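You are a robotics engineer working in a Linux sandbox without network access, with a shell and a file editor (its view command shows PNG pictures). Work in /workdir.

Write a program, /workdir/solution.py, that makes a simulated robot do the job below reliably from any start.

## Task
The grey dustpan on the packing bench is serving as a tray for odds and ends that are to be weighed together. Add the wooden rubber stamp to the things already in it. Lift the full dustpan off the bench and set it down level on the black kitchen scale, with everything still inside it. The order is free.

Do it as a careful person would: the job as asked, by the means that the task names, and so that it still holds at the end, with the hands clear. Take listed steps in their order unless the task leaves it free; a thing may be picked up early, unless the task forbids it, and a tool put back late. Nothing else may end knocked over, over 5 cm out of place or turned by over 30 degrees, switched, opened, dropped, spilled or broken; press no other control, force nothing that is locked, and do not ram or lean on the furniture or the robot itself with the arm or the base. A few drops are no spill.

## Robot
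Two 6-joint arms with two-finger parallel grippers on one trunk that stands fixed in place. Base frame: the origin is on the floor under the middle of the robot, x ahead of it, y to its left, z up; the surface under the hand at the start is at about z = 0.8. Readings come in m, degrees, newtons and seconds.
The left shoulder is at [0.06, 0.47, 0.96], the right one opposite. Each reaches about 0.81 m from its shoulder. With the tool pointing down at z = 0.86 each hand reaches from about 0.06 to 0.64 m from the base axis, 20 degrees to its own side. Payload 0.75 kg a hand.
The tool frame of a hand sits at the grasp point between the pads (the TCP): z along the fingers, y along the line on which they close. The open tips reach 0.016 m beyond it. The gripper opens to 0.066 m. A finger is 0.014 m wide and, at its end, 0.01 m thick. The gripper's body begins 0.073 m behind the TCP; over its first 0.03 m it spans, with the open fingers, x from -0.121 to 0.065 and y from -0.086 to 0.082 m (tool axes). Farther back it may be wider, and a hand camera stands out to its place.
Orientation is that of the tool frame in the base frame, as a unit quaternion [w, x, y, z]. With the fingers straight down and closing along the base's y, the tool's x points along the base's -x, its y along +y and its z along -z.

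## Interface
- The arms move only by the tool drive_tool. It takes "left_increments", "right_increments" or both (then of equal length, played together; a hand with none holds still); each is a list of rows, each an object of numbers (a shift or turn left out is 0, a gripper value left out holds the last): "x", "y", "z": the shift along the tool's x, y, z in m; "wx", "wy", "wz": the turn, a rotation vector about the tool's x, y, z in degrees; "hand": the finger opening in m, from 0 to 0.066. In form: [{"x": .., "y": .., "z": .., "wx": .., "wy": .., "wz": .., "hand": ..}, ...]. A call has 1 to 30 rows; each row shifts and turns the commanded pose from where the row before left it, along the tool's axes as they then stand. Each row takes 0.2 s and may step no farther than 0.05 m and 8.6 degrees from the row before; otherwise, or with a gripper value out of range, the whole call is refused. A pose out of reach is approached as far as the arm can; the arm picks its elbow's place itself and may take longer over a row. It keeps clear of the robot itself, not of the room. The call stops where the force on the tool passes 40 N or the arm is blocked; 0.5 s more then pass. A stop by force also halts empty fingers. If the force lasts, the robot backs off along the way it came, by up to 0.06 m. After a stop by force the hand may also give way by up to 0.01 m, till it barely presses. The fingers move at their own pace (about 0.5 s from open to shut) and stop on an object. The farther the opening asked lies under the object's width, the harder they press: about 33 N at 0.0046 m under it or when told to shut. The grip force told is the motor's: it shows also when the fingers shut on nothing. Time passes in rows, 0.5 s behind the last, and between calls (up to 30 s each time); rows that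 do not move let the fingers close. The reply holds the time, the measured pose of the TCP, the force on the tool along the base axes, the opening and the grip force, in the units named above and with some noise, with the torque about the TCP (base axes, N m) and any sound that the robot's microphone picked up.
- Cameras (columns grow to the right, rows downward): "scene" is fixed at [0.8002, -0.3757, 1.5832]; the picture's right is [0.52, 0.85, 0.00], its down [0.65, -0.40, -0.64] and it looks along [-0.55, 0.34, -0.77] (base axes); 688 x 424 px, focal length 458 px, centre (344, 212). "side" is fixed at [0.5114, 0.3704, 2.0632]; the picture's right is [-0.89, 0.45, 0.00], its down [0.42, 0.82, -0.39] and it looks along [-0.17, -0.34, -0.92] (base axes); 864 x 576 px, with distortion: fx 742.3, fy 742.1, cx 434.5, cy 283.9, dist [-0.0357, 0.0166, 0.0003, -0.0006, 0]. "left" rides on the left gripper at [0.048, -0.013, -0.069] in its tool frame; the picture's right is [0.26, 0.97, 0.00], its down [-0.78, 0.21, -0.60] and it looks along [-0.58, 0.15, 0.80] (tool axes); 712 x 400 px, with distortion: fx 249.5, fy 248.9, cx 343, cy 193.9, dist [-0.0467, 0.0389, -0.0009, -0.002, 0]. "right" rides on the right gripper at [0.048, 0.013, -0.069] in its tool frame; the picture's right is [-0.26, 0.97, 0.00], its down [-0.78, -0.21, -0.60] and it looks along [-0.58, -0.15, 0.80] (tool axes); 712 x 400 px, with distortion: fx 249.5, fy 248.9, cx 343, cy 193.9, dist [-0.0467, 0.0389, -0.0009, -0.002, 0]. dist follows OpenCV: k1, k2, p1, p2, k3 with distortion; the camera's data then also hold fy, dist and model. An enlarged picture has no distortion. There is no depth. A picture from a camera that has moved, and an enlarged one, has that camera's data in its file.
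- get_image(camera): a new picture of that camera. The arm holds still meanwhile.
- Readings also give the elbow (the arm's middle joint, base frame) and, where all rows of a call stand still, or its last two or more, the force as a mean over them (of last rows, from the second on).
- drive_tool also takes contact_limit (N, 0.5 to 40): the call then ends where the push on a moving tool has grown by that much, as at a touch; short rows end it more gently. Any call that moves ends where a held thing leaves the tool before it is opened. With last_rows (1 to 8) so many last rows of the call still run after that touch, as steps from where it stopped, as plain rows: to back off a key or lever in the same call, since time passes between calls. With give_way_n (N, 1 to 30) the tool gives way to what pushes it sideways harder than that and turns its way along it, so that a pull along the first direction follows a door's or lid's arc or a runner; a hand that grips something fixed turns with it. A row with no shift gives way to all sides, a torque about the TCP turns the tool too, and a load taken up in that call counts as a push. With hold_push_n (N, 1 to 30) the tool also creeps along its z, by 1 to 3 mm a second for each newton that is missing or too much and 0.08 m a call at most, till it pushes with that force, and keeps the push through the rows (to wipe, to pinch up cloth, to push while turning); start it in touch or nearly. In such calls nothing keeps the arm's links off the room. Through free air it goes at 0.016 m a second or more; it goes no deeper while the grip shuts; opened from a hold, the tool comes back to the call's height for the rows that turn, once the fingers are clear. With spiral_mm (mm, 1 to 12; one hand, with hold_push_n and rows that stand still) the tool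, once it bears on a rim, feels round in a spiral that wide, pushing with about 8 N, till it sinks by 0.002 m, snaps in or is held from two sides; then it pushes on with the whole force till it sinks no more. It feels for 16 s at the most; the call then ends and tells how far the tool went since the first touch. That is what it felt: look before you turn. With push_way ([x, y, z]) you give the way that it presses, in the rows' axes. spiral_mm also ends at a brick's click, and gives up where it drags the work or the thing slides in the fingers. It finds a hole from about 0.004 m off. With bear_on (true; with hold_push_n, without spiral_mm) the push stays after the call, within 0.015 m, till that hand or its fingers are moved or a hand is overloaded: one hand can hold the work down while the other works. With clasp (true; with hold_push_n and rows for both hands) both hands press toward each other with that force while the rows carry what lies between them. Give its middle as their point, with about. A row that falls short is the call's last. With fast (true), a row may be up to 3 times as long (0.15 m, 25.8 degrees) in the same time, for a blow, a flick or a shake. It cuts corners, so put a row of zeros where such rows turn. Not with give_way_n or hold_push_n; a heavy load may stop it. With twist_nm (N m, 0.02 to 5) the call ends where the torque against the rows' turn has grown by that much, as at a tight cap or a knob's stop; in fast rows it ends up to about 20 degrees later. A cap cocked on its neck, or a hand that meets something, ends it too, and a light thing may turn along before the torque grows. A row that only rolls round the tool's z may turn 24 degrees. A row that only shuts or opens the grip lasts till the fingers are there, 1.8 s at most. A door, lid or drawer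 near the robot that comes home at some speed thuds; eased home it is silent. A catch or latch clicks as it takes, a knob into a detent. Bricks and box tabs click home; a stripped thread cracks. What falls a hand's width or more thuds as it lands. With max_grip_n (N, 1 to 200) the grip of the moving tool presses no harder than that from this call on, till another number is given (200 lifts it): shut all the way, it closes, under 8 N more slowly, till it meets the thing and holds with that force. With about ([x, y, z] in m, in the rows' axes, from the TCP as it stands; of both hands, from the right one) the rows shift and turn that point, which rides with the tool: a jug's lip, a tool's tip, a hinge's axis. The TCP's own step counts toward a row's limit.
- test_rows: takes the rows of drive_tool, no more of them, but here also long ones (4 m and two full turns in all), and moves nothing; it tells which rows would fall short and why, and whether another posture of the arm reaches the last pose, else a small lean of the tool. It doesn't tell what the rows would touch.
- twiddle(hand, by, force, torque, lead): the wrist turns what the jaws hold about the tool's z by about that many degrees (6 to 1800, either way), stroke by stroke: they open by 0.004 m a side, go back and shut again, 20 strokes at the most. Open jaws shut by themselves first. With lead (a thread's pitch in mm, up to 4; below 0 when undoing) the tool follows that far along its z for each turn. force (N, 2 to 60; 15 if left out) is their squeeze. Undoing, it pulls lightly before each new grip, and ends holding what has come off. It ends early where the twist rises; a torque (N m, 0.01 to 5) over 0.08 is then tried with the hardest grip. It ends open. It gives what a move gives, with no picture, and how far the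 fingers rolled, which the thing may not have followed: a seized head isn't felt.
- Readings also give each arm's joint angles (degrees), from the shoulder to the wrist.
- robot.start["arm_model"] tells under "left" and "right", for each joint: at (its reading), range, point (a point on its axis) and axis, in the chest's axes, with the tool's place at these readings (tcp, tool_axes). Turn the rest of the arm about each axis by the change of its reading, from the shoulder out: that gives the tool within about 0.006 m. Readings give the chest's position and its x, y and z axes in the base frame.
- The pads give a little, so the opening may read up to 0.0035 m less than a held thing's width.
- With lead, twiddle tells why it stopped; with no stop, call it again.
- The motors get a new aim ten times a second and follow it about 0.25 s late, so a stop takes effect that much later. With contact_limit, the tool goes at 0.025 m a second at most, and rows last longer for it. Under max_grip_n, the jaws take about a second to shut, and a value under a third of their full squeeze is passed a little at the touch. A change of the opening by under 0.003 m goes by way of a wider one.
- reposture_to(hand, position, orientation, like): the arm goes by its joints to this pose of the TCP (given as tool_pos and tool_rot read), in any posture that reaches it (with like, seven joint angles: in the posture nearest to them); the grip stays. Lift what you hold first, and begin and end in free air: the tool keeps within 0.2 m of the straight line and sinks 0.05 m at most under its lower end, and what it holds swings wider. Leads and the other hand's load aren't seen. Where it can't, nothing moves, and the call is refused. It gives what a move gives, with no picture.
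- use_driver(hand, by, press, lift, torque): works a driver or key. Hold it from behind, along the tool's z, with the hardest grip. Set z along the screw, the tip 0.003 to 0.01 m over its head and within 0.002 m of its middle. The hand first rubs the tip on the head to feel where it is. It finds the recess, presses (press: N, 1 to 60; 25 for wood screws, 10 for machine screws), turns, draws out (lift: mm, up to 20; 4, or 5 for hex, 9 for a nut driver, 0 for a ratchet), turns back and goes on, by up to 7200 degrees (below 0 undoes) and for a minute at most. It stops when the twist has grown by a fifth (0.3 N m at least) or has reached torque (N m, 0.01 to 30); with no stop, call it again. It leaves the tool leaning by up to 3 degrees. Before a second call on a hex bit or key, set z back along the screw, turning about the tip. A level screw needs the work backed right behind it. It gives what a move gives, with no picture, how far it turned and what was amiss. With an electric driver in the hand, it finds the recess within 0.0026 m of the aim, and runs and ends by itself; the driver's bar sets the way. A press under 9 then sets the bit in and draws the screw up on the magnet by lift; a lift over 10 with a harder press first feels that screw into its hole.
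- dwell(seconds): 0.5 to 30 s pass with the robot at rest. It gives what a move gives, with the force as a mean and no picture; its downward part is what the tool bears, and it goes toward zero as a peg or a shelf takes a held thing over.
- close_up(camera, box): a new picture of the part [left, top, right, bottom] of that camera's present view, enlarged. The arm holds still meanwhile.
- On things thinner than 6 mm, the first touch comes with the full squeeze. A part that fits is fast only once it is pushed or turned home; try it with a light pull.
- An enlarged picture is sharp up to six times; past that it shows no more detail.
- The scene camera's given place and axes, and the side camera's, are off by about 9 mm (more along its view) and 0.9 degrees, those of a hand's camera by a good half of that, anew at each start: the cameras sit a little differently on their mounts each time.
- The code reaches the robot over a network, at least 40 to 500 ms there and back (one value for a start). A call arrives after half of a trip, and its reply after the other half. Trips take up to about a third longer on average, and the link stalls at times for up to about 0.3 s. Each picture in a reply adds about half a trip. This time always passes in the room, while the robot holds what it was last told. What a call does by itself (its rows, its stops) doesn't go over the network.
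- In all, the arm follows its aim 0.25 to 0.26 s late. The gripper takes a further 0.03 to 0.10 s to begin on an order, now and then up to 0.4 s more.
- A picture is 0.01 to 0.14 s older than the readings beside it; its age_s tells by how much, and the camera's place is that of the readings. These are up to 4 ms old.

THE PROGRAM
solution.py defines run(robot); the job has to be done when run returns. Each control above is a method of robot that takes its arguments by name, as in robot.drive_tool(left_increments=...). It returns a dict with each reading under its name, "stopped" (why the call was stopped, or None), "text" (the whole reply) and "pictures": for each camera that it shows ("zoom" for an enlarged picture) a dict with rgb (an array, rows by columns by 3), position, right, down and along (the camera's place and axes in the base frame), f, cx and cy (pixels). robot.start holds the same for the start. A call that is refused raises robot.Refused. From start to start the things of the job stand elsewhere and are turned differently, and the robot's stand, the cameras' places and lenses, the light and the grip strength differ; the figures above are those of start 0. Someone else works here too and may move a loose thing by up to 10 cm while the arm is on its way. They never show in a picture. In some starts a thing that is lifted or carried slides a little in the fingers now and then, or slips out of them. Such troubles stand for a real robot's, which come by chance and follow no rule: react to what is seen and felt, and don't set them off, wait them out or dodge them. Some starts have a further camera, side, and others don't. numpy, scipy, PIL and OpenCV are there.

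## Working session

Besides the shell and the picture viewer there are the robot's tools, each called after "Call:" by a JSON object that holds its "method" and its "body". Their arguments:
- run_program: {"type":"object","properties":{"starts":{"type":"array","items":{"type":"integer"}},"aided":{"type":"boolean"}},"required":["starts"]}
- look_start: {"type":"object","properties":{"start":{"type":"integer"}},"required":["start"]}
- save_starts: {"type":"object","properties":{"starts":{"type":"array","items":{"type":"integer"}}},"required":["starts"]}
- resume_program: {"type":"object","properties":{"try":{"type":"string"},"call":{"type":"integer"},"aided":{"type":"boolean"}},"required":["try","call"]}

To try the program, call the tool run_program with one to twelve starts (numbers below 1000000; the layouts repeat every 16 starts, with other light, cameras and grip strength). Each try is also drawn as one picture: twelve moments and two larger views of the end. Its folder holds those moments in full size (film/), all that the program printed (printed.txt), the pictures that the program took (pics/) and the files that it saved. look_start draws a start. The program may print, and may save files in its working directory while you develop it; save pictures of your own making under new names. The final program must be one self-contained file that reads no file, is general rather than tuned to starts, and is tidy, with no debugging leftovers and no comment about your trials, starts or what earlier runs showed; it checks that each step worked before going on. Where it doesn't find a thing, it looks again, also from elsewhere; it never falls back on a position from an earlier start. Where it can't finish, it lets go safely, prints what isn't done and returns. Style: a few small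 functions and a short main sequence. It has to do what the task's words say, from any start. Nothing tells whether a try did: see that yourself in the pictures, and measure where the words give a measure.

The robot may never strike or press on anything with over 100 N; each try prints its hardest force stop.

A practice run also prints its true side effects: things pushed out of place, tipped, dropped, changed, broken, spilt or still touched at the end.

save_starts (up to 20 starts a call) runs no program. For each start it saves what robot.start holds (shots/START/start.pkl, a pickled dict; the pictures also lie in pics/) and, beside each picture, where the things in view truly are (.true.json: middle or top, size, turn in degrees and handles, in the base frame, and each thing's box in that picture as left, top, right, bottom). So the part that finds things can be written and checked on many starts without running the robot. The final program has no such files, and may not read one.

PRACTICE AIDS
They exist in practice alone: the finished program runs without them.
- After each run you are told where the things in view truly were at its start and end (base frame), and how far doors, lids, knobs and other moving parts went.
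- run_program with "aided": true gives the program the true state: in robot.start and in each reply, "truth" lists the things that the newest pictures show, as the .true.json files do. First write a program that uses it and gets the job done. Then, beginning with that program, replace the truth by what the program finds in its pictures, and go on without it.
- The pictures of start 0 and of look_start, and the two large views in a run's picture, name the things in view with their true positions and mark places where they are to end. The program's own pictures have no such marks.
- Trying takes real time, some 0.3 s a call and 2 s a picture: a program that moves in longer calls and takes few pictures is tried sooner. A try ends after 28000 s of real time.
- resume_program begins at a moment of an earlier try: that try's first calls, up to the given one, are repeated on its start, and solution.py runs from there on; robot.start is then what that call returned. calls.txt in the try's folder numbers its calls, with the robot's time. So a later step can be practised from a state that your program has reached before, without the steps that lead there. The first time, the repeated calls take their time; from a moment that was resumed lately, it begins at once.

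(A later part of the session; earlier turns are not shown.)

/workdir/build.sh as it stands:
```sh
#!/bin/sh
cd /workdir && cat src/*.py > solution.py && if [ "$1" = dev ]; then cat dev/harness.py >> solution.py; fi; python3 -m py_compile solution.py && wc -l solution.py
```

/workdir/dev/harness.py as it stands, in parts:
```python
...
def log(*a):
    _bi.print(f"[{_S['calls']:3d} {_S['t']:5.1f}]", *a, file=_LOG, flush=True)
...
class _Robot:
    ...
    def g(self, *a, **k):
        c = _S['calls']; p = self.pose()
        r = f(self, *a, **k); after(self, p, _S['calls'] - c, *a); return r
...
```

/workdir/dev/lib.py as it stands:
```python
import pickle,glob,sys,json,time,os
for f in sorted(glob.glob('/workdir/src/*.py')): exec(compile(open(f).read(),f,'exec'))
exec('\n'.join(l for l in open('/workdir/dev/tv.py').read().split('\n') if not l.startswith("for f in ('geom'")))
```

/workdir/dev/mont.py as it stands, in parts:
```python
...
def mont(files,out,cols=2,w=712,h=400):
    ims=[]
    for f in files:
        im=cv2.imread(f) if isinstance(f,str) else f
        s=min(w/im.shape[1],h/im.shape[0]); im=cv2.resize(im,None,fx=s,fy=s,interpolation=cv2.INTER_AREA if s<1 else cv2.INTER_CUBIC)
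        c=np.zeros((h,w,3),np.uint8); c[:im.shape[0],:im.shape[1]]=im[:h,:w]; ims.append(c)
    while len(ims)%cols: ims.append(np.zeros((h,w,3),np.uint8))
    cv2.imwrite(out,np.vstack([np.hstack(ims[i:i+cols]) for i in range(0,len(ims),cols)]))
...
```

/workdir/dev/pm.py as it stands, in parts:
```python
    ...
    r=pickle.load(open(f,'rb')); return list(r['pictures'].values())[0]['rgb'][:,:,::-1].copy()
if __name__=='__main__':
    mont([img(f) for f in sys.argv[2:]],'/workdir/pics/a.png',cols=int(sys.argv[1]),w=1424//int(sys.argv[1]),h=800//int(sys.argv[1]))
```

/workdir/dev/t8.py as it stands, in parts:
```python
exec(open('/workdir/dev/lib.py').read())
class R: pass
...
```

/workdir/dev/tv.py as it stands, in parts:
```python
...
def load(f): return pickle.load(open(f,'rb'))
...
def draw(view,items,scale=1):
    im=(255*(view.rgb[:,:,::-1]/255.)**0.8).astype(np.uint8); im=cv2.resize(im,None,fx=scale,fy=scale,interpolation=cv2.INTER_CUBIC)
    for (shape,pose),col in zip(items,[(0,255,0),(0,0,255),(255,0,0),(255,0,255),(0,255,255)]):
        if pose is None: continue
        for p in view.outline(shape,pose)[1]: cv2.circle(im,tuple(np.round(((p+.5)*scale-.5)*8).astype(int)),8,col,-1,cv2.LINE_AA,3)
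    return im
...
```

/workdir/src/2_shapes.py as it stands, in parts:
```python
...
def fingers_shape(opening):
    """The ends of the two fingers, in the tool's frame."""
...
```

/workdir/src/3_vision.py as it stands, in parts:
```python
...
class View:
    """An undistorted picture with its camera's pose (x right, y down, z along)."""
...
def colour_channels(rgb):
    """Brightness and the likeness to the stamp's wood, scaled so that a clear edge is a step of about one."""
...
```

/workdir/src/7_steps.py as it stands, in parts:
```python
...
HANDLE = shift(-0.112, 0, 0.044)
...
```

Call:
{"method": "run_program", "body": {"starts": [0,4,11], "aided": true}}

```text
start 0: the program ran to its end; ended at 138 s after 83 calls; force stops 0; side effects: none; picture: runs/006_start0/film.png
truly, at the start (base frame, m): rubber stamp middle [0.363, -0.114, 0.839], turned -146.0 degrees; dustpan top [0.4, 0.137, 0.805], turned 0.0 degrees; dustpan middle [0.362, 0.137, 0.832], turned 0.0 degrees; kitchen scale pan top [0.375, -0.282, 0.824], turned 0.0 degrees; marker pen middle [0.425, 0.087, 0.813], turned -90.0 degrees; empty tape core middle [0.4, 0.197, 0.828], turned -90.0 degrees; fragile label middle [0.548, -0.047, 0.801], turned -90.0 degrees; kitchen scale middle [0.375, -0.3, 0.812], turned 0.0 degrees; label backing sheet middle [0.585, -0.1, 0.8], turned -90.0 degrees; heavy label middle [0.621, -0.047, 0.801], turned -90.0 degrees; this way up label middle [0.548, -0.153, 0.801], turned -90.0 degrees; sponge middle [0.57, 0.34, 0.816]; kitchen scale tare button middle [0.453, -0.406, 0.825], slid to -0.0 (shut 0.0, open 0.002); spare tape roll middle [0.705, 0.11, 0.824], turned -90.0 degrees; checked label middle [0.621, -0.153, 0.801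], turned -90.0 degrees; packing slip middle [0.56, -0.312, 0.8]
truly, at the end (base frame, m): rubber stamp middle [0.357, -0.342, 0.867], turned -117.0 degrees; dustpan top [0.373, -0.257, 0.829], turned 0.0 degrees; dustpan middle [0.335, -0.257, 0.856], turned 0.0 degrees; kitchen scale pan top [0.375, -0.282, 0.824], turned 0.0 degrees; marker pen middle [0.397, -0.309, 0.837], turned -90.0 degrees; kitchen scale tare button middle [0.453, -0.406, 0.825], slid to -0.0 (shut 0.0, open 0.002); kitchen scale middle [0.375, -0.3, 0.812], turned 0.0 degrees; empty tape core middle [0.372, -0.201, 0.852], turned -90.0 degrees
truly, parts that move: kitchen scale tare button slides from 0 (shut) to 2 (open) mm: -0 at the start, -0 to -0 on the way, -0 at the end; top desk pedestal drawer slides from 0 (shut) to 455 (open) mm: 0 at the start, 0 to 0 on the way, 0 at the end
Done: the dustpan is on the scale, with the stamp in it.

start 4: the program ran to its end; ended at 246 s after 125 calls; force stops 0; side effects: none; picture: runs/006_start4/film.png
truly, at the start (base frame, m): rubber stamp middle [0.442, 0.011, 0.839], turned -22.0 degrees; dustpan top [0.45, 0.187, 0.805], turned 0.0 degrees; dustpan middle [0.412, 0.187, 0.832], turned 0.0 degrees; kitchen scale pan top [0.425, -0.232, 0.824], turned 0.0 degrees; empty tape core middle [0.45, 0.248, 0.828], turned -90.0 degrees; kitchen scale middle [0.425, -0.25, 0.812], turned 0.0 degrees; marker pen middle [0.475, 0.137, 0.813], turned -90.0 degrees; kitchen scale tare button middle [0.503, -0.356, 0.825], slid to -0.0 (shut 0.0, open 0.002); this way up label middle [0.598, -0.103, 0.801], turned -90.0 degrees; fragile label middle [0.598, 0.003, 0.801], turned -90.0 degrees; packing slip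 middle [0.61, -0.262, 0.8]; label backing sheet middle [0.635, -0.05, 0.8], turned -90.0 degrees; sponge middle [0.62, 0.39, 0.816]; checked label middle [0.671, -0.103, 0.801], turned -90.0 degrees; heavy label middle [0.671, 0.003, 0.801], turned -90.0 degrees
truly, at the end (base frame, m): rubber stamp middle [0.386, -0.293, 0.866], turned -87.0 degrees; dustpan top [0.414, -0.205, 0.829], turned 0.0 degrees; dustpan middle [0.376, -0.205, 0.856], turned 0.0 degrees; kitchen scale pan top [0.425, -0.232, 0.824], turned 0.0 degrees; empty tape core middle [0.384, -0.22, 0.851], turned -69.0 degrees; kitchen scale middle [0.425, -0.25, 0.812], turned 0.0 degrees; marker pen middle [0.442, -0.256, 0.837], turned -92.0 degrees; kitchen scale tare button middle [0.503, -0.356, 0.825], slid to -0.0 (shut 0.0, open 0.002); this way up label middle [0.598, -0.103, 0.801], turned -90.0 degrees; packing slip middle [0.61, -0.262, 0.8]; fragile label middle [0.598, 0.003, 0.801], turned -90.0 degrees; label backing sheet middle [0.635, -0.05, 0.8], turned -90.0 degrees; packing slip middle [0.61, -0.425, 0.8]; checked label middle [0.671, -0.103, 0.801], turned -90.0 degrees
truly, parts that move: kitchen scale tare button slides from 0 (shut) to 2 (open) mm: -0 at the start, -0 to -0 on the way, -0 at the end; top desk pedestal drawer slides from 0 (shut) to 455 (open) mm: 0 at the start, 0 to 0 on the way, 0 at the end
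Looking again, since the fingers missed the dustpan.
Looking again, since the fingers missed the dustpan.
Not done.

start 11: the program ran to its end; ended at 200 s after 99 calls; force stops 0; side effects: none; picture: runs/006_start11/film.png
truly, at the start (base frame, m): rubber stamp middle [0.368, -0.072, 0.839], turned 10.0 degrees; dustpan top [0.4, 0.187, 0.805], turned 0.0 degrees; dustpan middle [0.362, 0.187, 0.832], turned 0.0 degrees; kitchen scale pan top [0.375, -0.232, 0.824], turned 0.0 degrees; empty tape core middle [0.4, 0.248, 0.828], turned -90.0 degrees; marker pen middle [0.425, 0.137, 0.813], turned -90.0 degrees; kitchen scale middle [0.375, -0.25, 0.812], turned 0.0 degrees; this way up label middle [0.548, -0.103, 0.801], turned -90.0 degrees; fragile label middle [0.548, 0.003, 0.801], turned -90.0 degrees; label backing sheet middle [0.585, -0.05, 0.8], turned -90.0 degrees; kitchen scale tare button middle [0.453, -0.356, 0.825], slid to -0.0 (shut 0.0, open 0.002); sponge middle [0.57, 0.39, 0.816]; packing slip middle [0.56, -0.262, 0.8]; checked label middle [0.621, -0.103, 0.801], turned -90.0 degrees; heavy label middle [0.621, 0.003, 0.801], turned -90.0 degrees; spare tape roll middle [0.705, 0.16, 0.824], turned -90.0 degrees
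truly, at the end (base frame, m): rubber stamp middle [0.376, 0.152, 0.842], turned 17.0 degrees; dustpan top [0.398, 0.182, 0.805], turned 5.0 degrees; dustpan middle [0.36, 0.179, 0.832], turned 5.0 degrees; kitchen scale pan top [0.375, -0.232, 0.824], turned 0.0 degrees; empty tape core middle [0.393, 0.241, 0.828], turned -85.0 degrees; marker pen middle [0.428, 0.133, 0.813], turned -85.0 degrees; fragile label middle [0.548, 0.002, 0.801], turned -90.0 degrees; label backing sheet middle [0.585, -0.051, 0.8], turned -90.0 degrees; this way up label middle [0.548, -0.104, 0.801], turned -90.0 degrees; sponge middle [0.57, 0.39, 0.816]; heavy label middle [0.621, 0.003, 0.801], turned -90.0 degrees; kitchen scale middle [0.375, -0.25, 0.812], turned 0.0 degrees; top desk pedestal drawer middle [0.493, 0.1, 0.503], slid to 0.0 (shut 0.0, open 0.455); spare tape roll middle [0.705, 0.16, 0.824], turned -90.0 degrees; checked label middle [0.621, -0.103, 0.801], turned -90.0 degrees
truly, parts that move: kitchen scale tare button slides from 0 (shut) to 2 (open) mm: -0 at the start, -0 to -0 on the way, -0 at the end; top desk pedestal drawer slides from 0 (shut) to 455 (open) mm: 0 at the start, 0 to 0 on the way, 0 at the end
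Looking again, since the fingers missed the dustpan.
Looking again, since the fingers missed the dustpan.
Looking again, since the fingers missed the dustpan.
Not done.
```

```bash
cd /workdir
cut -c1-230 runs/006_start0/log.txt; cut -c1-230 runs/006_start11/log.txt | head -48
```

```text
[  1   2.7] right move (240 -470 1130 | 0.0 -30.0 0.0) n=1 miss=[ 0.6  0.4 -0.7  0.5  0.3  0. ] w=0.0658 g=0.1 F=[4.7, -0.2, 9.6]
[  2   6.2] left move (240 470 1130 | 0.0 -30.0 0.0) n=1 miss=[ 0.2  2.1 -1.8 -0.7 -0.1 -0.2] w=0.0662 g=0.1 F=[5.5, -0.1, 3.8]
[  3   6.2]   fit pan scene q=0.74 (395 145 785 | 0.0 0.4 -0.1) 3.2s TRUE top[0.4, 0.137, 0.805] yaw 0.0 tilt 0 z[0.8, 0.864] h[0.243, 0.137, 0.849]
[  3   6.2]   fit pan scene q=0.74 (394 146 783 | 0.2 0.6 -0.1) d[-1  1 -1  0  0  0] 0.6s TRUE top[0.4, 0.137, 0.805] yaw 0.0 tilt 0 z[0.8, 0.864] h[0.243, 0.137, 0.849]
[  4   6.2]   fit pan scene q=0.73 (396 145 785 | -0.0 0.3 -0.1) d[ -7  10 -15   0   0   0] 0.9s TRUE top[0.4, 0.137, 0.805] yaw 0.0 tilt 0 z[0.8, 0.864] h[0.243, 0.137, 0.849]
[  5   6.2]   fit scale scene q=0.85 (374 -294 790 | -0.6 0.3 -0.5) 4.2s TRUE yaw 0.0 tilt 0 z[0.8, 0.824] c[0.375, -0.3, 0.812]
[  5   6.2]   fit scale scene q=0.85 (373 -294 788 | -0.8 0.4 -0.3) d[-1  0 -2  0  0  0] 0.3s TRUE yaw 0.0 tilt 0 z[0.8, 0.824] c[0.375, -0.3, 0.812]
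[  6   6.2]   fit scale scene q=0.83 (370 -294 785 | -0.3 -0.5 -0.3) d[-10   1 -15   0   0   0] 0.7s TRUE yaw 0.0 tilt 0 z[0.8, 0.824] c[0.375, -0.3, 0.812]
[  7   6.2]   fit stamp scene q=0.70 (352 -105 836 | 0.3 -0.6 30.9) 6.8s TRUE yaw -146.0 tilt 0 z[0.8, 0.878] h[0.363, -0.114, 0.861]
[  8   6.2]   fit stamp scene q=0.71 (343 -98 822 | -1.9 -1.5 33.8) d[-23  15 -39  -1  -2   3] 0.8s TRUE yaw -146.0 tilt 0 z[0.8, 0.878] h[0.363, -0.114, 0.861]
[  9   6.2] plan right tool (367 -112 861 | 9.8 -23.7 44.3) -> (377 85 865 | 16.3 -21.3 73.7) place (377 85 865 | 0.0 0.0 63.8) 1.1s
[ 10  27.0] right grip 0.066 moved=[-0.1 -1.  -1.4  0.2 -0.4 -0.4] w=0.0658 g=0.0 F=[2.4, 0.4, 1.8]
[ 12  32.3] right move (340 -139 943 | 9.8 -23.7 44.3) n=1 miss=[-1.7  1.3  1.  -0.   0.2  0.6] w=0.0658 g=0.1 F=[-8.9, -8.8, 0.6]
[ 13  32.3]   fit other right q=0.80  d[ 1 -3 -4  0  1  0] 0.6s
[ 13  32.3]   fit stamp right q=0.71 (372 -114 850 | -5.4 2.1 37.2) d[  5  -1 -11  -6   0   3] 1.5s TRUE yaw -146.0 tilt 0 z[0.8, 0.878] h[0.363, -0.114, 0.861]
[ 14  35.9] right move (356 -130 900 | 8.9 -24.2 48.9) n=1 miss=[-0.2  1.6  0.6  0.1  0.1 -0.5] w=0.0658 g=0.1 F=[-9.2, -9.6, 2.6]
[ 15  35.9]   fit other right q=0.86  d[ 1 -3 -4  0  1  0] 0.6s
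[ 15  35.9]   fit stamp right q=0.70 (368 -111 851 | -5.9 2.8 37.7) d[-4  2  1 -1  1  0] 1.3s TRUE yaw -146.0 tilt 0 z[0.8, 0.878] h[0.363, -0.114, 0.861]
[ 17  40.0] right move (359 -120 878 | 8.8 -24.3 49.4) n=2 miss=[ 0.5  0.5 -0.4 -0.1 -0.1  0.2] w=0.0658 g=0.1 F=[-5.1, -8.9, 2.6]
[ 18  40.0]   fit stamp right q=0.70 (367 -110 852 | -5.4 2.0 37.9) d[-1  1  1  1 -1  0] 1.1s TRUE yaw -146.0 tilt 0 z[0.8, 0.878] h[0.363, -0.114, 0.861]
[ 19  42.4] right move (367 -110 852 | 8.8 -24.3 49.5) n=1 miss=[-0.6  0.   0.4 -0.  -0.2  0.2] w=0.0658 g=0.0 F=[-7.5, -9.8, 3.4]
[ 20  43.9] right grip 0 moved=[ 0.9  1.9  0.2  0.4  0.2 -0.1] w=0.0296 g=33.0 F=[-7.1, -6.7, 1.8]
[ 22  46.4] right move (367 -108 927 | 9.1 -24.5 49.5) n=2 miss=[-0.7  0.8  0.1 -0.  -0.   0.3] w=0.0296 g=33.3 F=[-1.1, 0.2, -9.5]
[ 27  53.3] right move (378 89 931 | 15.9 -22.4 78.9) n=5 miss=[-2.1 -0.2 -5.9 -0.4  0.6  0. ] w=0.0296 g=32.8 F=[-0.6, -0.2, -2.1]
[ 29  55.7] right move (378 89 871 | 15.9 -22.4 78.9) n=2 miss=[ 0.6 -0.4 -1.7 -0.1 -0.   0.1] w=0.0296 g=32.5 F=[-7.1, -11.5, 1.1]
[ 30  60.2] right touch moved=[ -0.1   0.2 -14.7  -0.1   0.1   0.1] w=0.0296 g=33.0 F=[2.5, 4.0, 4.9] 
[ 31  61.2] right grip 0.06 moved=[-0.1 -0.7 -2.1  0.   0.  -0.1] w=0.0605 g=0.1 F=[5.1, 5.3, 4.9]
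[ 35  69.5] right move (240 -470 1130 | 0.0 -30.0 0.0) n=2 miss=[-2.1 -1.1  0.7 -0.1  0.5 -0.3] w=0.0605 g=0.1 F=[2.9, -0.3, -0.6]
[ 36  69.5]   fit pan scene q=0.73 (395 145 785 | 0.0 0.5 -0.1) d[ -8  10 -15   0   0   0] 0.9s TRUE top[0.4, 0.137, 0.805] yaw 0.0 tilt 0 z[0.8, 0.864] h[0.243, 0.137, 0.849]
[ 37  69.5]   fit scale scene q=0.82 (370 -294 786 | -0.3 -0.4 -0.3) d[ -8   2 -14   0   0   0] 0.8s TRUE yaw 0.0 tilt 0 z[0.8, 0.824] c[0.375, -0.3, 0.812]
[ 38  69.5]   fit stamp scene q=0.72 (364 104 828 | -3.5 -2.0 64.4) d[-13  19 -37  -2  -3   1] 0.9s TRUE yaw -116.0 tilt 0 z[0.803, 0.882] h[0.382, 0.082, 0.864]
[ 38  69.5] plan right tool (291 135 844 | 17.7 -24.8 -4.0) -> (254 -251 868 | 17.6 -24.8 -4.3) place (366 -252 824 | 0.0 0.0 -0.3) 0.0s
[ 39  73.5] right grip 0.052 moved=[ 0.2 -0.1  1.2 -0.  -0.5  0. ] w=0.0525 g=0.1 F=[2.8, 2.5, -0.8]
[ 41  81.1] right move (253 110 922 | 17.7 -24.8 -4.0) n=1 miss=[-3.5  0.1 -0.5 -0.2 -0.2  0.2] w=0.0525 g=0.1 F=[-4.9, -21.4, -1.3]
[ 42  81.1]   fit pan right q=0.74 (409 139 804 | -3.0 -3.9 1.4) d[ 6  4  4 -3 -4  1] 1.1s TRUE top[0.4, 0.137, 0.805] yaw 0.0 tilt 0 z[0.8, 0.864] h[0.243, 0.137, 0.849]
[ 43  83.7] right move (271 123 888 | 16.9 -25.3 -0.5) n=1 miss=[ 0.1  0.6 -0.4 -0.   0.5 -0.3] w=0.0525 g=0.1 F=[-5.7, -23.1, 0.8]
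[ 44  83.7]   fit pan right q=0.72 (406 139 804 | -3.2 -3.6 1.3) d[-3  0 -1  0  0  0] 1.0s TRUE top[0.4, 0.137, 0.805] yaw 0.0 tilt 0 z[0.8, 0.864] h[0.243, 0.137, 0.849]
[ 45  85.8] right move (279 130 866 | 16.9 -25.3 -0.5) n=1 miss=[ 0.3  0.5 -0.7 -0.1  0.3 -0. ] w=0.0525 g=0.0 F=[-6.3, -23.9, 1.2]
[ 46  85.8]   fit pan right q=0.69 (404 139 804 | -3.4 -3.4 1.1) d[-2  0  0  0  0  0] 1.0s TRUE top[0.4, 0.137, 0.805] yaw 0.0 tilt 0 z[0.8, 0.864] h[0.243, 0.137, 0.849]
[ 47  88.3] right move (289 139 841 | 17.0 -25.3 -0.7) n=1 miss=[ 0.3  0.6  0.7  0.2 -0.3  0.1] w=0.0525 g=0.2 F=[-7.5, -24.7, 3.1]
[ 48  89.3] right grip 0 moved=[ 0.7  0.6 -0.1  0.1 -0.1  0.1] w=0.0276 g=32.9 F=[-7.3, -21.1, 2.3]
[ 53  94.6] right move (290 140 867 | 17.3 -25.7 -0.5) n=5 miss=[ 0.9  1.2 11.9  1.  -0.4  0.4] w=0.0226 g=33.0 F=[-3.0, -9.1, 2.1]
[ 54  94.6]   fit pan scene q=0.70 (400 159 829 | 13.6 1.0 3.3) d[-3 24  4 14  1  3] 1.3s TRUE top[0.401, 0.156, 0.841] yaw 2.0 tilt 17 z[0.8, 0.933] h[0.245, 0.137, 0.883]
[ 59 101.3] right move (293 135 900 | 4.2 -27.4 -0.2) n=5 miss=[ -4.7  -6.4 -28.6   1.1   1.4   0.2] w=0.0214 g=32.8 F=[4.5, 19.0, -7.5]
[ 60 101.3]   fit pan scene q=0.67 (396 133 816 | 4.6 2.5 -0.2) d[ -7  -2 -34   5   3   0] 1.4s TRUE top[0.396, 0.132, 0.826] yaw -1.0 tilt 8 z[0.8, 0.908] h[0.241, 0.129, 0.875]
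[ 62 106.9] right move (281 7 900 | 0.8 -28.5 0.9) n=2 miss=[-0.7 -0.1  0.8  0.3  0.1 -0.1] w=0.0214 g=32.9 F=[5.6, 22.6, -5.2]
[ 63 106.9]   fit pan scene q=0.73 (384 9 840 | 1.8 0.7 -1.3) d[ -7   2 -10   2   1  -1] 1.3s TRUE top[0.389, 0.002, 0.858] yaw -2.0 tilt 4 z[0.843, 0.925] h[0.232, 0.005, 0.9]
[ 68 114.9] right move (274 -126 910 | -0.3 -29.2 2.1) n=5 miss=[-0.5 -0.9 -1.  -0.3  0.1  0. ] w=0.0214 g=32.7 F=[-2.9, -5.2, 1.2]
[ 69 114.9]   fit pan scene q=0.73 (374 -126 846 | -0.4 0.9 -0.6) d[-5 -2 -4  0  1  0] 1.1s TRUE top[0.38, -0.133, 0.865] yaw -1.0 tilt 2 z[0.853, 0.93] h[0.223, -0.13, 0.906]
[ 71 120.1] right move (265 -253 912 | -0.2 -29.9 2.4) n=2 miss=[ 0.7 -0.6  0.4  0.1  0.   0.3] w=0.0214 g=32.7 F=[4.3, 13.4, -4.4]
[ 72 120.1]   fit pan scene q=0.77 (366 -252 852 | 2.4 0.0 -1.4) d[ 0  0  2  2  0 -1] 1.4s TRUE top[0.372, -0.258, 0.87] yaw -1.0 tilt 4 z[0.851, 0.94] h[0.214, -0.256, 0.907]
[ 74 123.5] right move (266 -253 897 | -2.1 -29.9 4.3) n=2 miss=[-0.2  0.7 -0.1  0.1 -0.4  0.2] w=0.0214 g=33.3 F=[-0.9, -2.9, 0.9]
[ 75 123.5]   fit pan scene q=0.73 (360 -247 826 | 1.0 0.5 -0.7) d[ -6   5 -10   1   1   0] 0.9s TRUE top[0.372, -0.256, 0.854] yaw 0.0 tilt 3 z[0.839, 0.919] h[0.213, -0.256, 0.891]
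[ 76 129.1] right touch moved=[-0.1 -0.2 -6.  -0.3  0.2  0. ] w=0.0214 g=33.1 F=[-0.8, 1.1, 4.5] 
[ 77 130.1] right grip 0.052 moved=[ 1.3 -0.2  1.  -0.2 -0.5  0.3] w=0.0524 g=0.2 F=[0.1, 1.6, 4.5]
[ 80 135.4] right move (240 -470 1130 | 0.0 -30.0 0.0) n=1 miss=[-2.9 -0.6 -1.2  1.4 -0.3  0.2] w=0.0524 g=0.0 F=[-5.9, 0.0, -11.5]
[ 81 135.4]   fit pan scene q=0.72 (368 -251 810 | -1.1 0.1 -0.0) d[  2   1 -14  -1   0   0] 0.9s TRUE top[0.373, -0.257, 0.829] yaw 0.0 tilt 0 z[0.824, 0.888] h[0.216, -0.257, 0.873]
[ 82 135.4]   fit scale scene q=0.85 (374 -293 793 | 0.1 -0.6 -0.5) d[-4  2 -7  0 -1  0] 1.1s TRUE yaw 0.0 tilt 0 z[0.8, 0.824] c[0.375, -0.3, 0.812]
[ 83 135.4]   fit stamp scene q=0.72 (335 -334 851 | -2.5 -3.5 62.7) d[-14 -28 -38   0  -4  -1] 1.5s TRUE yaw -117.0 tilt 0 z[0.827, 0.906] h[0.357, -0.342, 0.888]
[ 83 135.4] PRINT Done: the dustpan is on the scale, with the stamp in it.
[  1   3.4] right move (240 -470 1130 | 0.0 -30.0 0.0) n=1 miss=[-1.3  0.3  0.5  0.8  0.1  0.1] w=0.0658 g=0.2 F=[4.6, -0.9, 9.3]
[  2   6.3] left move (240 470 1130 | 0.0 -30.0 0.0) n=1 miss=[ 1.8  0.6 -0.7 -0.7 -0.1 -0.2] w=0.0660 g=0.0 F=[7.5, -0.2, 6.2]
[  3   6.3]   fit pan scene q=0.80 (391 183 781 | -0.8 -0.7 1.4) 3.2s TRUE top[0.4, 0.187, 0.805] yaw 0.0 tilt 0 z[0.8, 0.864] h[0.243, 0.187, 0.849]
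[  3   6.3]   fit pan scene q=0.80 (390 182 779 | -2.0 -0.9 1.9) d[-1  0 -2 -1  0  0] 0.8s TRUE top[0.4, 0.187, 0.805] yaw 0.0 tilt 0 z[0.8, 0.864] h[0.243, 0.187, 0.849]
[  4   6.3]   fit pan scene q=0.78 (391 184 783 | -0.3 1.8 0.8) d[ -8  -3 -17   0   2  -1] 1.0s TRUE top[0.4, 0.187, 0.805] yaw 0.0 tilt 0 z[0.8, 0.864] h[0.243, 0.187, 0.849]
[  5   6.3]   fit scale scene q=0.63 (447 185 797 | -0.2 0.9 92.4) 5.0s TRUE yaw 0.0 tilt 0 z[0.8, 0.824] c[0.375, -0.25, 0.812]
[  5   6.3]   fit scale scene q=0.63 (446 185 796 | -0.3 1.2 92.3) d[ 0  0 -1  0  0  0] 0.3s TRUE yaw 0.0 tilt 0 z[0.8, 0.824] c[0.375, -0.25, 0.812]
[  6   6.3]   fit scale side q=0.85 (369 -260 802 | 0.1 -0.0 0.1) 3.5s TRUE yaw 0.0 tilt 0 z[0.8, 0.824] c[0.375, -0.25, 0.812]
[  6   6.3]   fit scale side q=0.85 (369 -260 802 | 0.1 -0.0 0.1) d[0 0 0 0 0 0] 0.6s TRUE yaw 0.0 tilt 0 z[0.8, 0.824] c[0.375, -0.25, 0.812]
[  7   6.3]   fit scale scene q=0.61 (377 -247 789 | 0.8 0.2 0.1) d[  8  13 -11   1   0   0] 0.7s TRUE yaw 0.0 tilt 0 z[0.8, 0.824] c[0.375, -0.25, 0.812]
[  8   6.3]   fit stamp scene q=0.71 (362 -80 843 | 0.3 3.6 -170.5) 5.9s TRUE yaw 10.0 tilt 0 z[0.8, 0.878] h[0.368, -0.072, 0.861]
[  9   6.3]   fit stamp scene q=0.71 (355 -87 826 | 1.8 4.3 -170.0) d[-16 -18 -35   3  -1   0] 0.9s TRUE yaw 10.0 tilt 0 z[0.8, 0.878] h[0.368, -0.072, 0.861]
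[ 10   6.3] plan left tool (371 -68 861 | -10.5 -18.1 -59.4) -> (376 163 865 | -10.5 -18.1 -59.4) place (376 163 865 | -0.0 -0.0 -170.1) 0.4s
[ 11  33.4] left grip 0.066 moved=[-2.2  0.3 -0.7  0.1  0.   0.3] w=0.0660 g=0.0 F=[3.3, 0.6, 0.9]
[ 13  41.0] left move (356 -41 946 | -10.5 -18.1 -59.4) n=1 miss=[-0.7  0.8  1.   0.4  0.3  0.1] w=0.0660 g=0.1 F=[-11.1, 18.1, -1.9]
[ 14  41.0]   fit other left q=0.75  d[-3  4  4  1  1  0] 0.5s
[ 14  41.0]   fit stamp left q=0.65 (380 -84 847 | 4.0 5.8 -171.6) d[  9 -16 -14   4  -2  -2] 1.1s TRUE yaw 10.0 tilt 0 z[0.8, 0.878] h[0.368, -0.072, 0.861]
[ 15  44.9] left move (371 -68 898 | -10.0 -18.5 -62.3) n=1 miss=[-0.3 -0.1 -0.5 -0.2 -0.1  0.1] w=0.0660 g=0.0 F=[-12.2, 19.8, -0.2]
[ 16  44.9]   fit other left q=0.78  d[ 2  1 -3  1  1  0] 0.8s
[ 16  44.9]   fit stamp left q=0.65 (370 -79 856 | 3.5 5.2 -171.9) d[-10   5   9   0   0   0] 1.5s TRUE yaw 10.0 tilt 0 z[0.8, 0.878] h[0.368, -0.072, 0.861]
[ 18  49.6] left move (365 -70 884 | -10.0 -18.5 -62.4) n=2 miss=[ 0.  -0.1 -1.6  0.1 -0.  -0.3] w=0.0660 g=0.0 F=[2.0, -2.7, 3.8]
[ 19  49.6]   fit other left q=0.78  d[ 2  1 -3  1  1  0] 0.6s
[ 19  49.6]   fit stamp left q=0.64 (369 -80 856 | 3.9 4.7 -171.7) d[-1 -1  0  0  0  0] 1.3s TRUE yaw 10.0 tilt 0 z[0.8, 0.878] h[0.368, -0.072, 0.861]
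[ 24  57.1] left move (369 -80 856 | -10.1 -18.5 -62.2) n=5 miss=[ -2.3   1.3 -11.    0.7   0.6  -0.1] w=0.0660 g=0.0 F=[12.7, -23.8, -2.6]
[ 25  58.8] left grip 0 moved=[ 0.6  0.5  0.7  0.  -0.1  0.3] w=0.0295 g=31.0 F=[3.5, -6.6, 0.3]
[ 27  61.5] left move (368 -78 920 | -9.7 -17.7 -61.9) n=2 miss=[-0.1  0.6  0.9 -0.   0.2 -0. ] w=0.0295 g=31.3 F=[1.4, -2.6, -6.5]
[ 31  68.3] left move (373 153 924 | -9.7 -17.7 -61.9) n=4 miss=[-0.3  1.2  2.4 -0.3 -0.1  0.2] w=0.0295 g=31.1 F=[-9.5, 9.4, -1.0]
[ 33  71.0] left move (373 153 864 | -9.7 -17.7 -61.9) n=2 miss=[ 1.1 -1.1  0.4  0.  -0.2  0. ] w=0.0295 g=31.3 F=[1.2, -1.0, 4.0]
[ 34  75.8] left touch moved=[ -1.1   0.5 -17.    0.1   0.4   0.1] w=0.0295 g=31.2 F=[2.7, -1.1, 7.8] 
[ 35  77.0] left grip 0.06 moved=[-0.5 -0.4 -1.1 -0.2 -0.2 -0.5] w=0.0595 g=0.1 F=[1.6, -1.3, 5.6]
[ 38  83.9] left move (240 470 1130 | 0.0 -30.0 0.0) n=1 miss=[-1.5  2.3  0.8 -1.3 -0.3  0. ] w=0.0595 g=0.0 F=[4.0, -1.1, -6.2]
[ 39  83.9]   fit pan scene q=0.78 (391 184 783 | -0.4 1.8 0.9) d[ -7  -4 -17   0   2   0] 0.9s TRUE top[0.4, 0.187, 0.805] yaw 0.0 tilt 0 z[0.8, 0.864] h[0.243, 0.187, 0.849]
[ 40  83.9]   fit scale scene q=0.65 (376 -248 787 | 0.6 0.0 0.3) d[ -6  -9 -13   1   0   0] 0.8s TRUE yaw 0.0 tilt 0 z[0.8, 0.824] c[0.375, -0.25, 0.812]
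[ 41  83.9]   fit stamp scene q=0.69 (366 154 844 | -0.9 -0.0 -167.5) d[-11  -9 -21   0   1   3] 0.8s TRUE yaw 11.0 tilt 0 z[0.803, 0.882] h[0.374, 0.16, 0.864]
[ 41  83.9] plan left tool (286 186 844 | -38.5 -19.5 7.6) -> (258 -197 868 | -38.6 -19.3 7.1) place (370 -196 824 | 0.0 0.0 0.3) 0.1s
[ 42  89.0] left grip 0.052 moved=[-0.2  0.5  2.  -0.3 -0.2  0.3] w=0.0513 g=0.0 F=[5.0, -2.9, -0.3]
[ 44  94.2] left move (254 238 910 | -38.5 -19.5 7.6) n=1 miss=[-2.2  0.  -4.   0.2  0.6 -0.2] w=0.0513 g=0.2 F=[-6.2, 7.5, -0.8]
[ 45  94.2]   fit other left q=0.81  d[-1  0 -3  0  1 -1] 0.7s
[ 45  94.2]   fit pan left q=0.71 (397 176 800 | 1.9 -2.1 -2.2) d[ -1 -11   0   2  -2  -3] 1.2s TRUE top[0.4, 0.187, 0.805] yaw 0.0 tilt 0 z[0.8, 0.864] h[0.243, 0.187, 0.849]
[ 46  98.0] left move (265 212 880 | -37.7 -20.9 3.7) n=1 miss=[ 0.9  1.7  0.1  0.2  0.1 -0. ] w=0.0513 g=0.0 F=[-7.3, 9.2, 2.8]
[ 47  98.0]   fit other left q=0.71  d[-12  10   5   1  -1  -2] 0.6s
[ 47  98.0]   fit pan left q=0.64 (393 176 802 | 1.7 -1.5 -2.0) d[-4 -1  3  0  1  0] 1.3s TRUE top[0.4, 0.187, 0.805] yaw 0.0 tilt 0 z[0.8, 0.864] h[0.243, 0.187, 0.849]
[ 48 101.5] left move (269 196 865 | -37.8 -20.7 4.2) n=1 miss=[-0.1  0.2 -0.2  0.1 -0.1  0.2] w=0.0513 g=0.1 F=[-6.6, 7.8, 3.9]
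[ 49 101.5]   fit other left q=0.71  d[-11   9   5   0  -1  -1] 0.8s
[ 49 101.5]   fit pan left q=0.63 (391 175 803 | 1.8 -1.5 -1.8) d[-2  0  1  0  0  0] 1.7s TRUE top[0.4, 0.187, 0.805] yaw 0.0 tilt 0 z[0.8, 0.864] h[0.243, 0.187, 0.849]
[ 52 108.0] left move (278 178 845 | -37.8 -20.6 4.4) n=3 miss=[ 0.8 -1.2  0.8 -0.1 -0.   0.1] w=0.0513 g=0.1 F=[-1.9, -0.1, 5.7]
[ 53 109.2] left grip 0 moved=[ 0.4  0.5 -0.3  0.   0.   0. ] w=0.0306 g=31.1 F=[-2.7, -0.5, 4.1]
[ 53 109.2] PRINT Looking again, since the fingers missed the dustpan.
```

View /workdir/runs/006_start4/film.png

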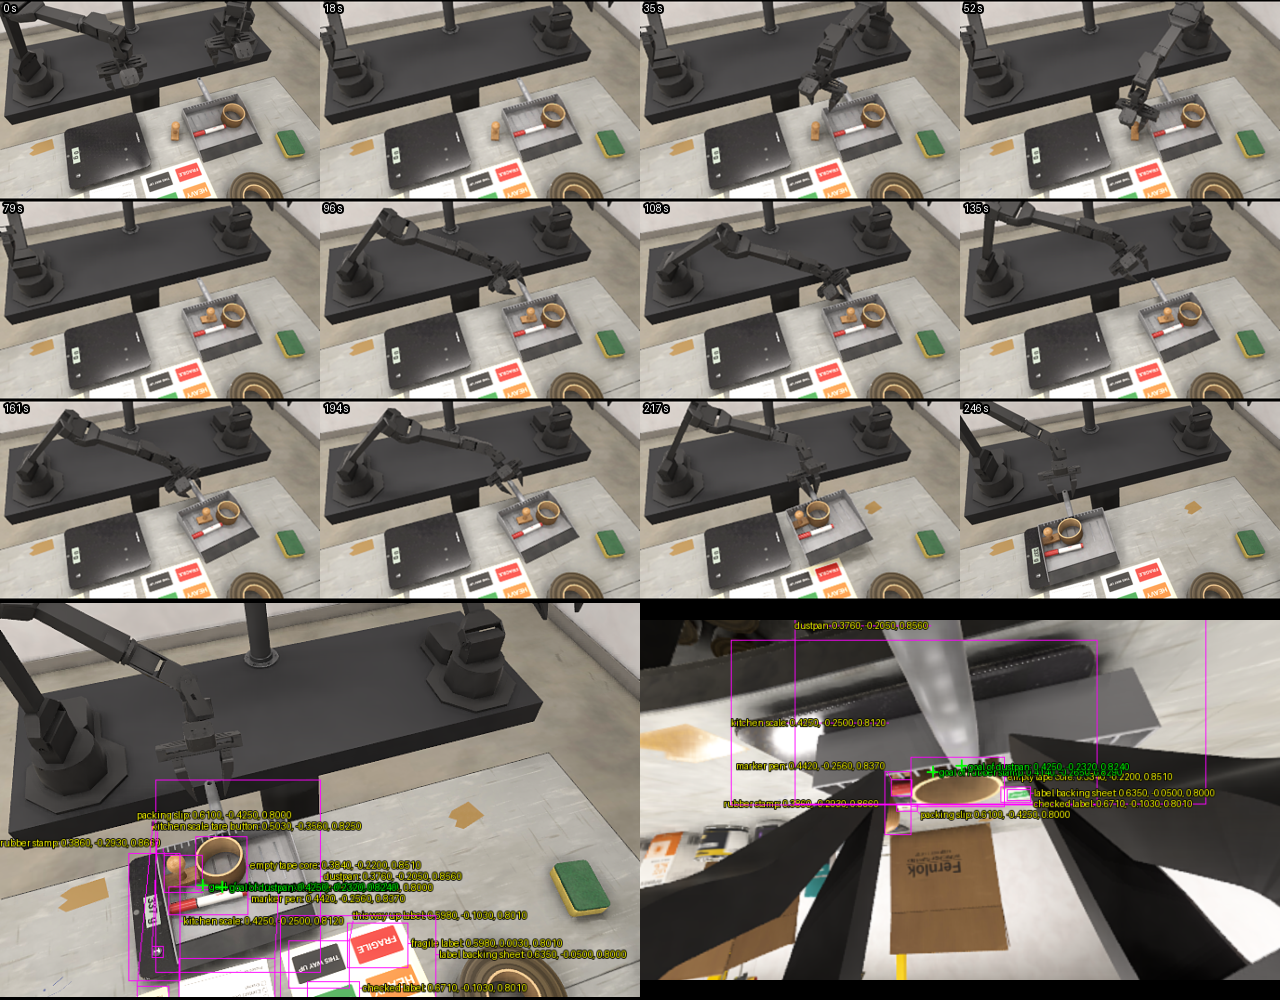

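```bash
cd /workdir
grep -n "grip 0 \|fit pan scene\|touch" runs/006_start4/log.txt | cut -c1-200 | tail -16
cat > dev/fv.py <<'E'
exec(open('/workdir/dev/lib.py').read())
SH=dict(pan=PAN,scale=SCALE,stamp=STAMP,display=DISPLAY)
def fitview(f):
    v=View.__new__(View); v.rgb=cv2.imdecode(f['jpg'],1); v.usable=cv2.imdecode(f['usable'],0); v.pose=f['pose']; v.focal=f['focal']; v.centre=f['centre']; v.channels=colour_channels(v.rgb); return v
if __name__=='__main__':
    F=load(f'/workdir/runs/{sys.argv[1]}/fits.pkl'); calls=[int(c) for c in sys.argv[2:]]
    ims=[]
    for c in calls:
        f=[f for f in F if f['call']==c][-1]; v=fitview(f)
        im=draw(v,[(SH.get(f['shape'],fingers_shape(0.066)),f['fit'])]); im[v.usable==0]=im[v.usable==0]//2+np.array([60,0,0],np.uint8)
        cv2.putText(im,f"{c} {f['shape']} {f['q']:.2f}",(5,25),0,0.8,(0,255,255),2); ims.append(im)
    n=2 if len(ims)<=4 else 3
    mont(ims,'/workdir/pics/a.png',cols=n,w=1424//n,h=800//n)
E
python3 dev/fv.py 006_start11 14 16 45 47
```

```text
27:[ 30  70.0] left touch moved=[ 0.3 -0.6 -6.  -0.1 -0.1  0.1] w=0.0295 g=29.2 F=[5.6, -2.7, 6.1] 
30:[ 35  78.9]   fit pan scene q=0.74 (452 188 797 | 0.6 0.6 0.4) d[-2  1 -3  1  1  0] 0.8s TRUE top[0.45, 0.187, 0.805] yaw 0.0 tilt 0 z[0.8, 0.864] h[0.293, 0.187, 0.849]
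45:[ 51 107.9] right grip 0 moved=[ 0.3 -0.1  0.1 -0.1  0.6  0.1] w=0.0307 g=28.6 F=[-4.8, -9.5, 4.5]
47:[ 52 112.6] right touch moved=[ 1.3  1.4 -0.1  0.8 -0.2 -0.3] w=0.0306 g=28.8 F=[-3.2, -6.5, 7.9] 
50:[ 58 123.3]   fit pan scene q=0.74 (447 178 797 | 0.3 0.2 5.2) d[-7 -8 -3  0  0  5] 1.1s TRUE top[0.444, 0.178, 0.805] yaw 5.0 tilt 0 z[0.8, 0.864] h[0.288, 0.165, 0.849]
65:[ 75 153.3] right grip 0 moved=[ 0.2  0.6 -0.4  0.1  0.1  0. ] w=0.0301 g=29.2 F=[-2.1, -2.7, 4.8]
67:[ 76 158.1] right touch moved=[ 1.2  2.1  0.   0.8 -0.2 -0.1] w=0.0301 g=28.9 F=[-4.3, -6.9, 6.1] 
70:[ 82 168.5]   fit pan scene q=0.74 (443 174 797 | 0.4 0.6 8.9) d[-5 -3 -3  0  1  4] 1.1s TRUE top[0.441, 0.174, 0.805] yaw 8.0 tilt 0 z[0.8, 0.864] h[0.286, 0.151, 0.849]
85:[100 202.0] right grip 0 moved=[ 0.8  0.1  0.1  0.1 -0.4 -0.1] w=0.0286 g=28.7 F=[1.9, 10.0, 5.0]
87:[104 205.8]   fit pan scene q=0.69 (444 182 827 | 5.7 2.7 11.4) d[0 9 2 5 3 3] 1.5s TRUE top[0.439, 0.185, 0.828] yaw 10.0 tilt 9 z[0.8, 0.91] h[0.287, 0.151, 0.876]
89:[107 210.7]   fit pan scene q=0.73 (440 187 843 | 17.9 2.1 7.3) d[-5 14 -7 18  3 -2] 0.9s TRUE top[0.438, 0.185, 0.851] yaw 5.0 tilt 20 z[0.8, 0.951] h[0.283, 0.155, 0.889]
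91:[110 216.5]   fit pan scene q=0.72 (439 51 851 | 1.0 -0.7 6.0) d[ 2  3  1  1 -1  0] 2.0s TRUE top[0.437, 0.05, 0.861] yaw 5.0 tilt 3 z[0.841, 0.93] h[0.279, 0.035, 0.897]
93:[116 226.1]   fit pan scene q=0.77 (430 -83 850 | 1.8 1.0 2.6) d[ 0 -1  0  2  1 -1] 1.6s TRUE top[0.427, -0.083, 0.861] yaw 2.0 tilt 2 z[0.848, 0.926] h[0.27, -0.089, 0.901]
95:[119 232.2]   fit pan scene q=0.75 (428 -207 858 | 1.8 -0.8 -0.2) d[ 6  0  8  2 -1 -1] 1.2s TRUE top[0.42, -0.207, 0.863] yaw 0.0 tilt 3 z[0.847, 0.928] h[0.262, -0.207, 0.9]
97:[122 236.4]   fit pan scene q=0.70 (418 -207 830 | -0.3 0.0 0.6) d[-4  0 -6  0  0  0] 1.1s TRUE top[0.413, -0.206, 0.84] yaw 1.0 tilt 3 z[0.823, 0.907] h[0.255, -0.207, 0.879]
98:[123 242.7] right touch moved=[ 0.5  1.2 -5.9  0.2 -0.1 -0.3] w=0.0216 g=28.8 F=[-0.1, 0.0, 5.6] 
```

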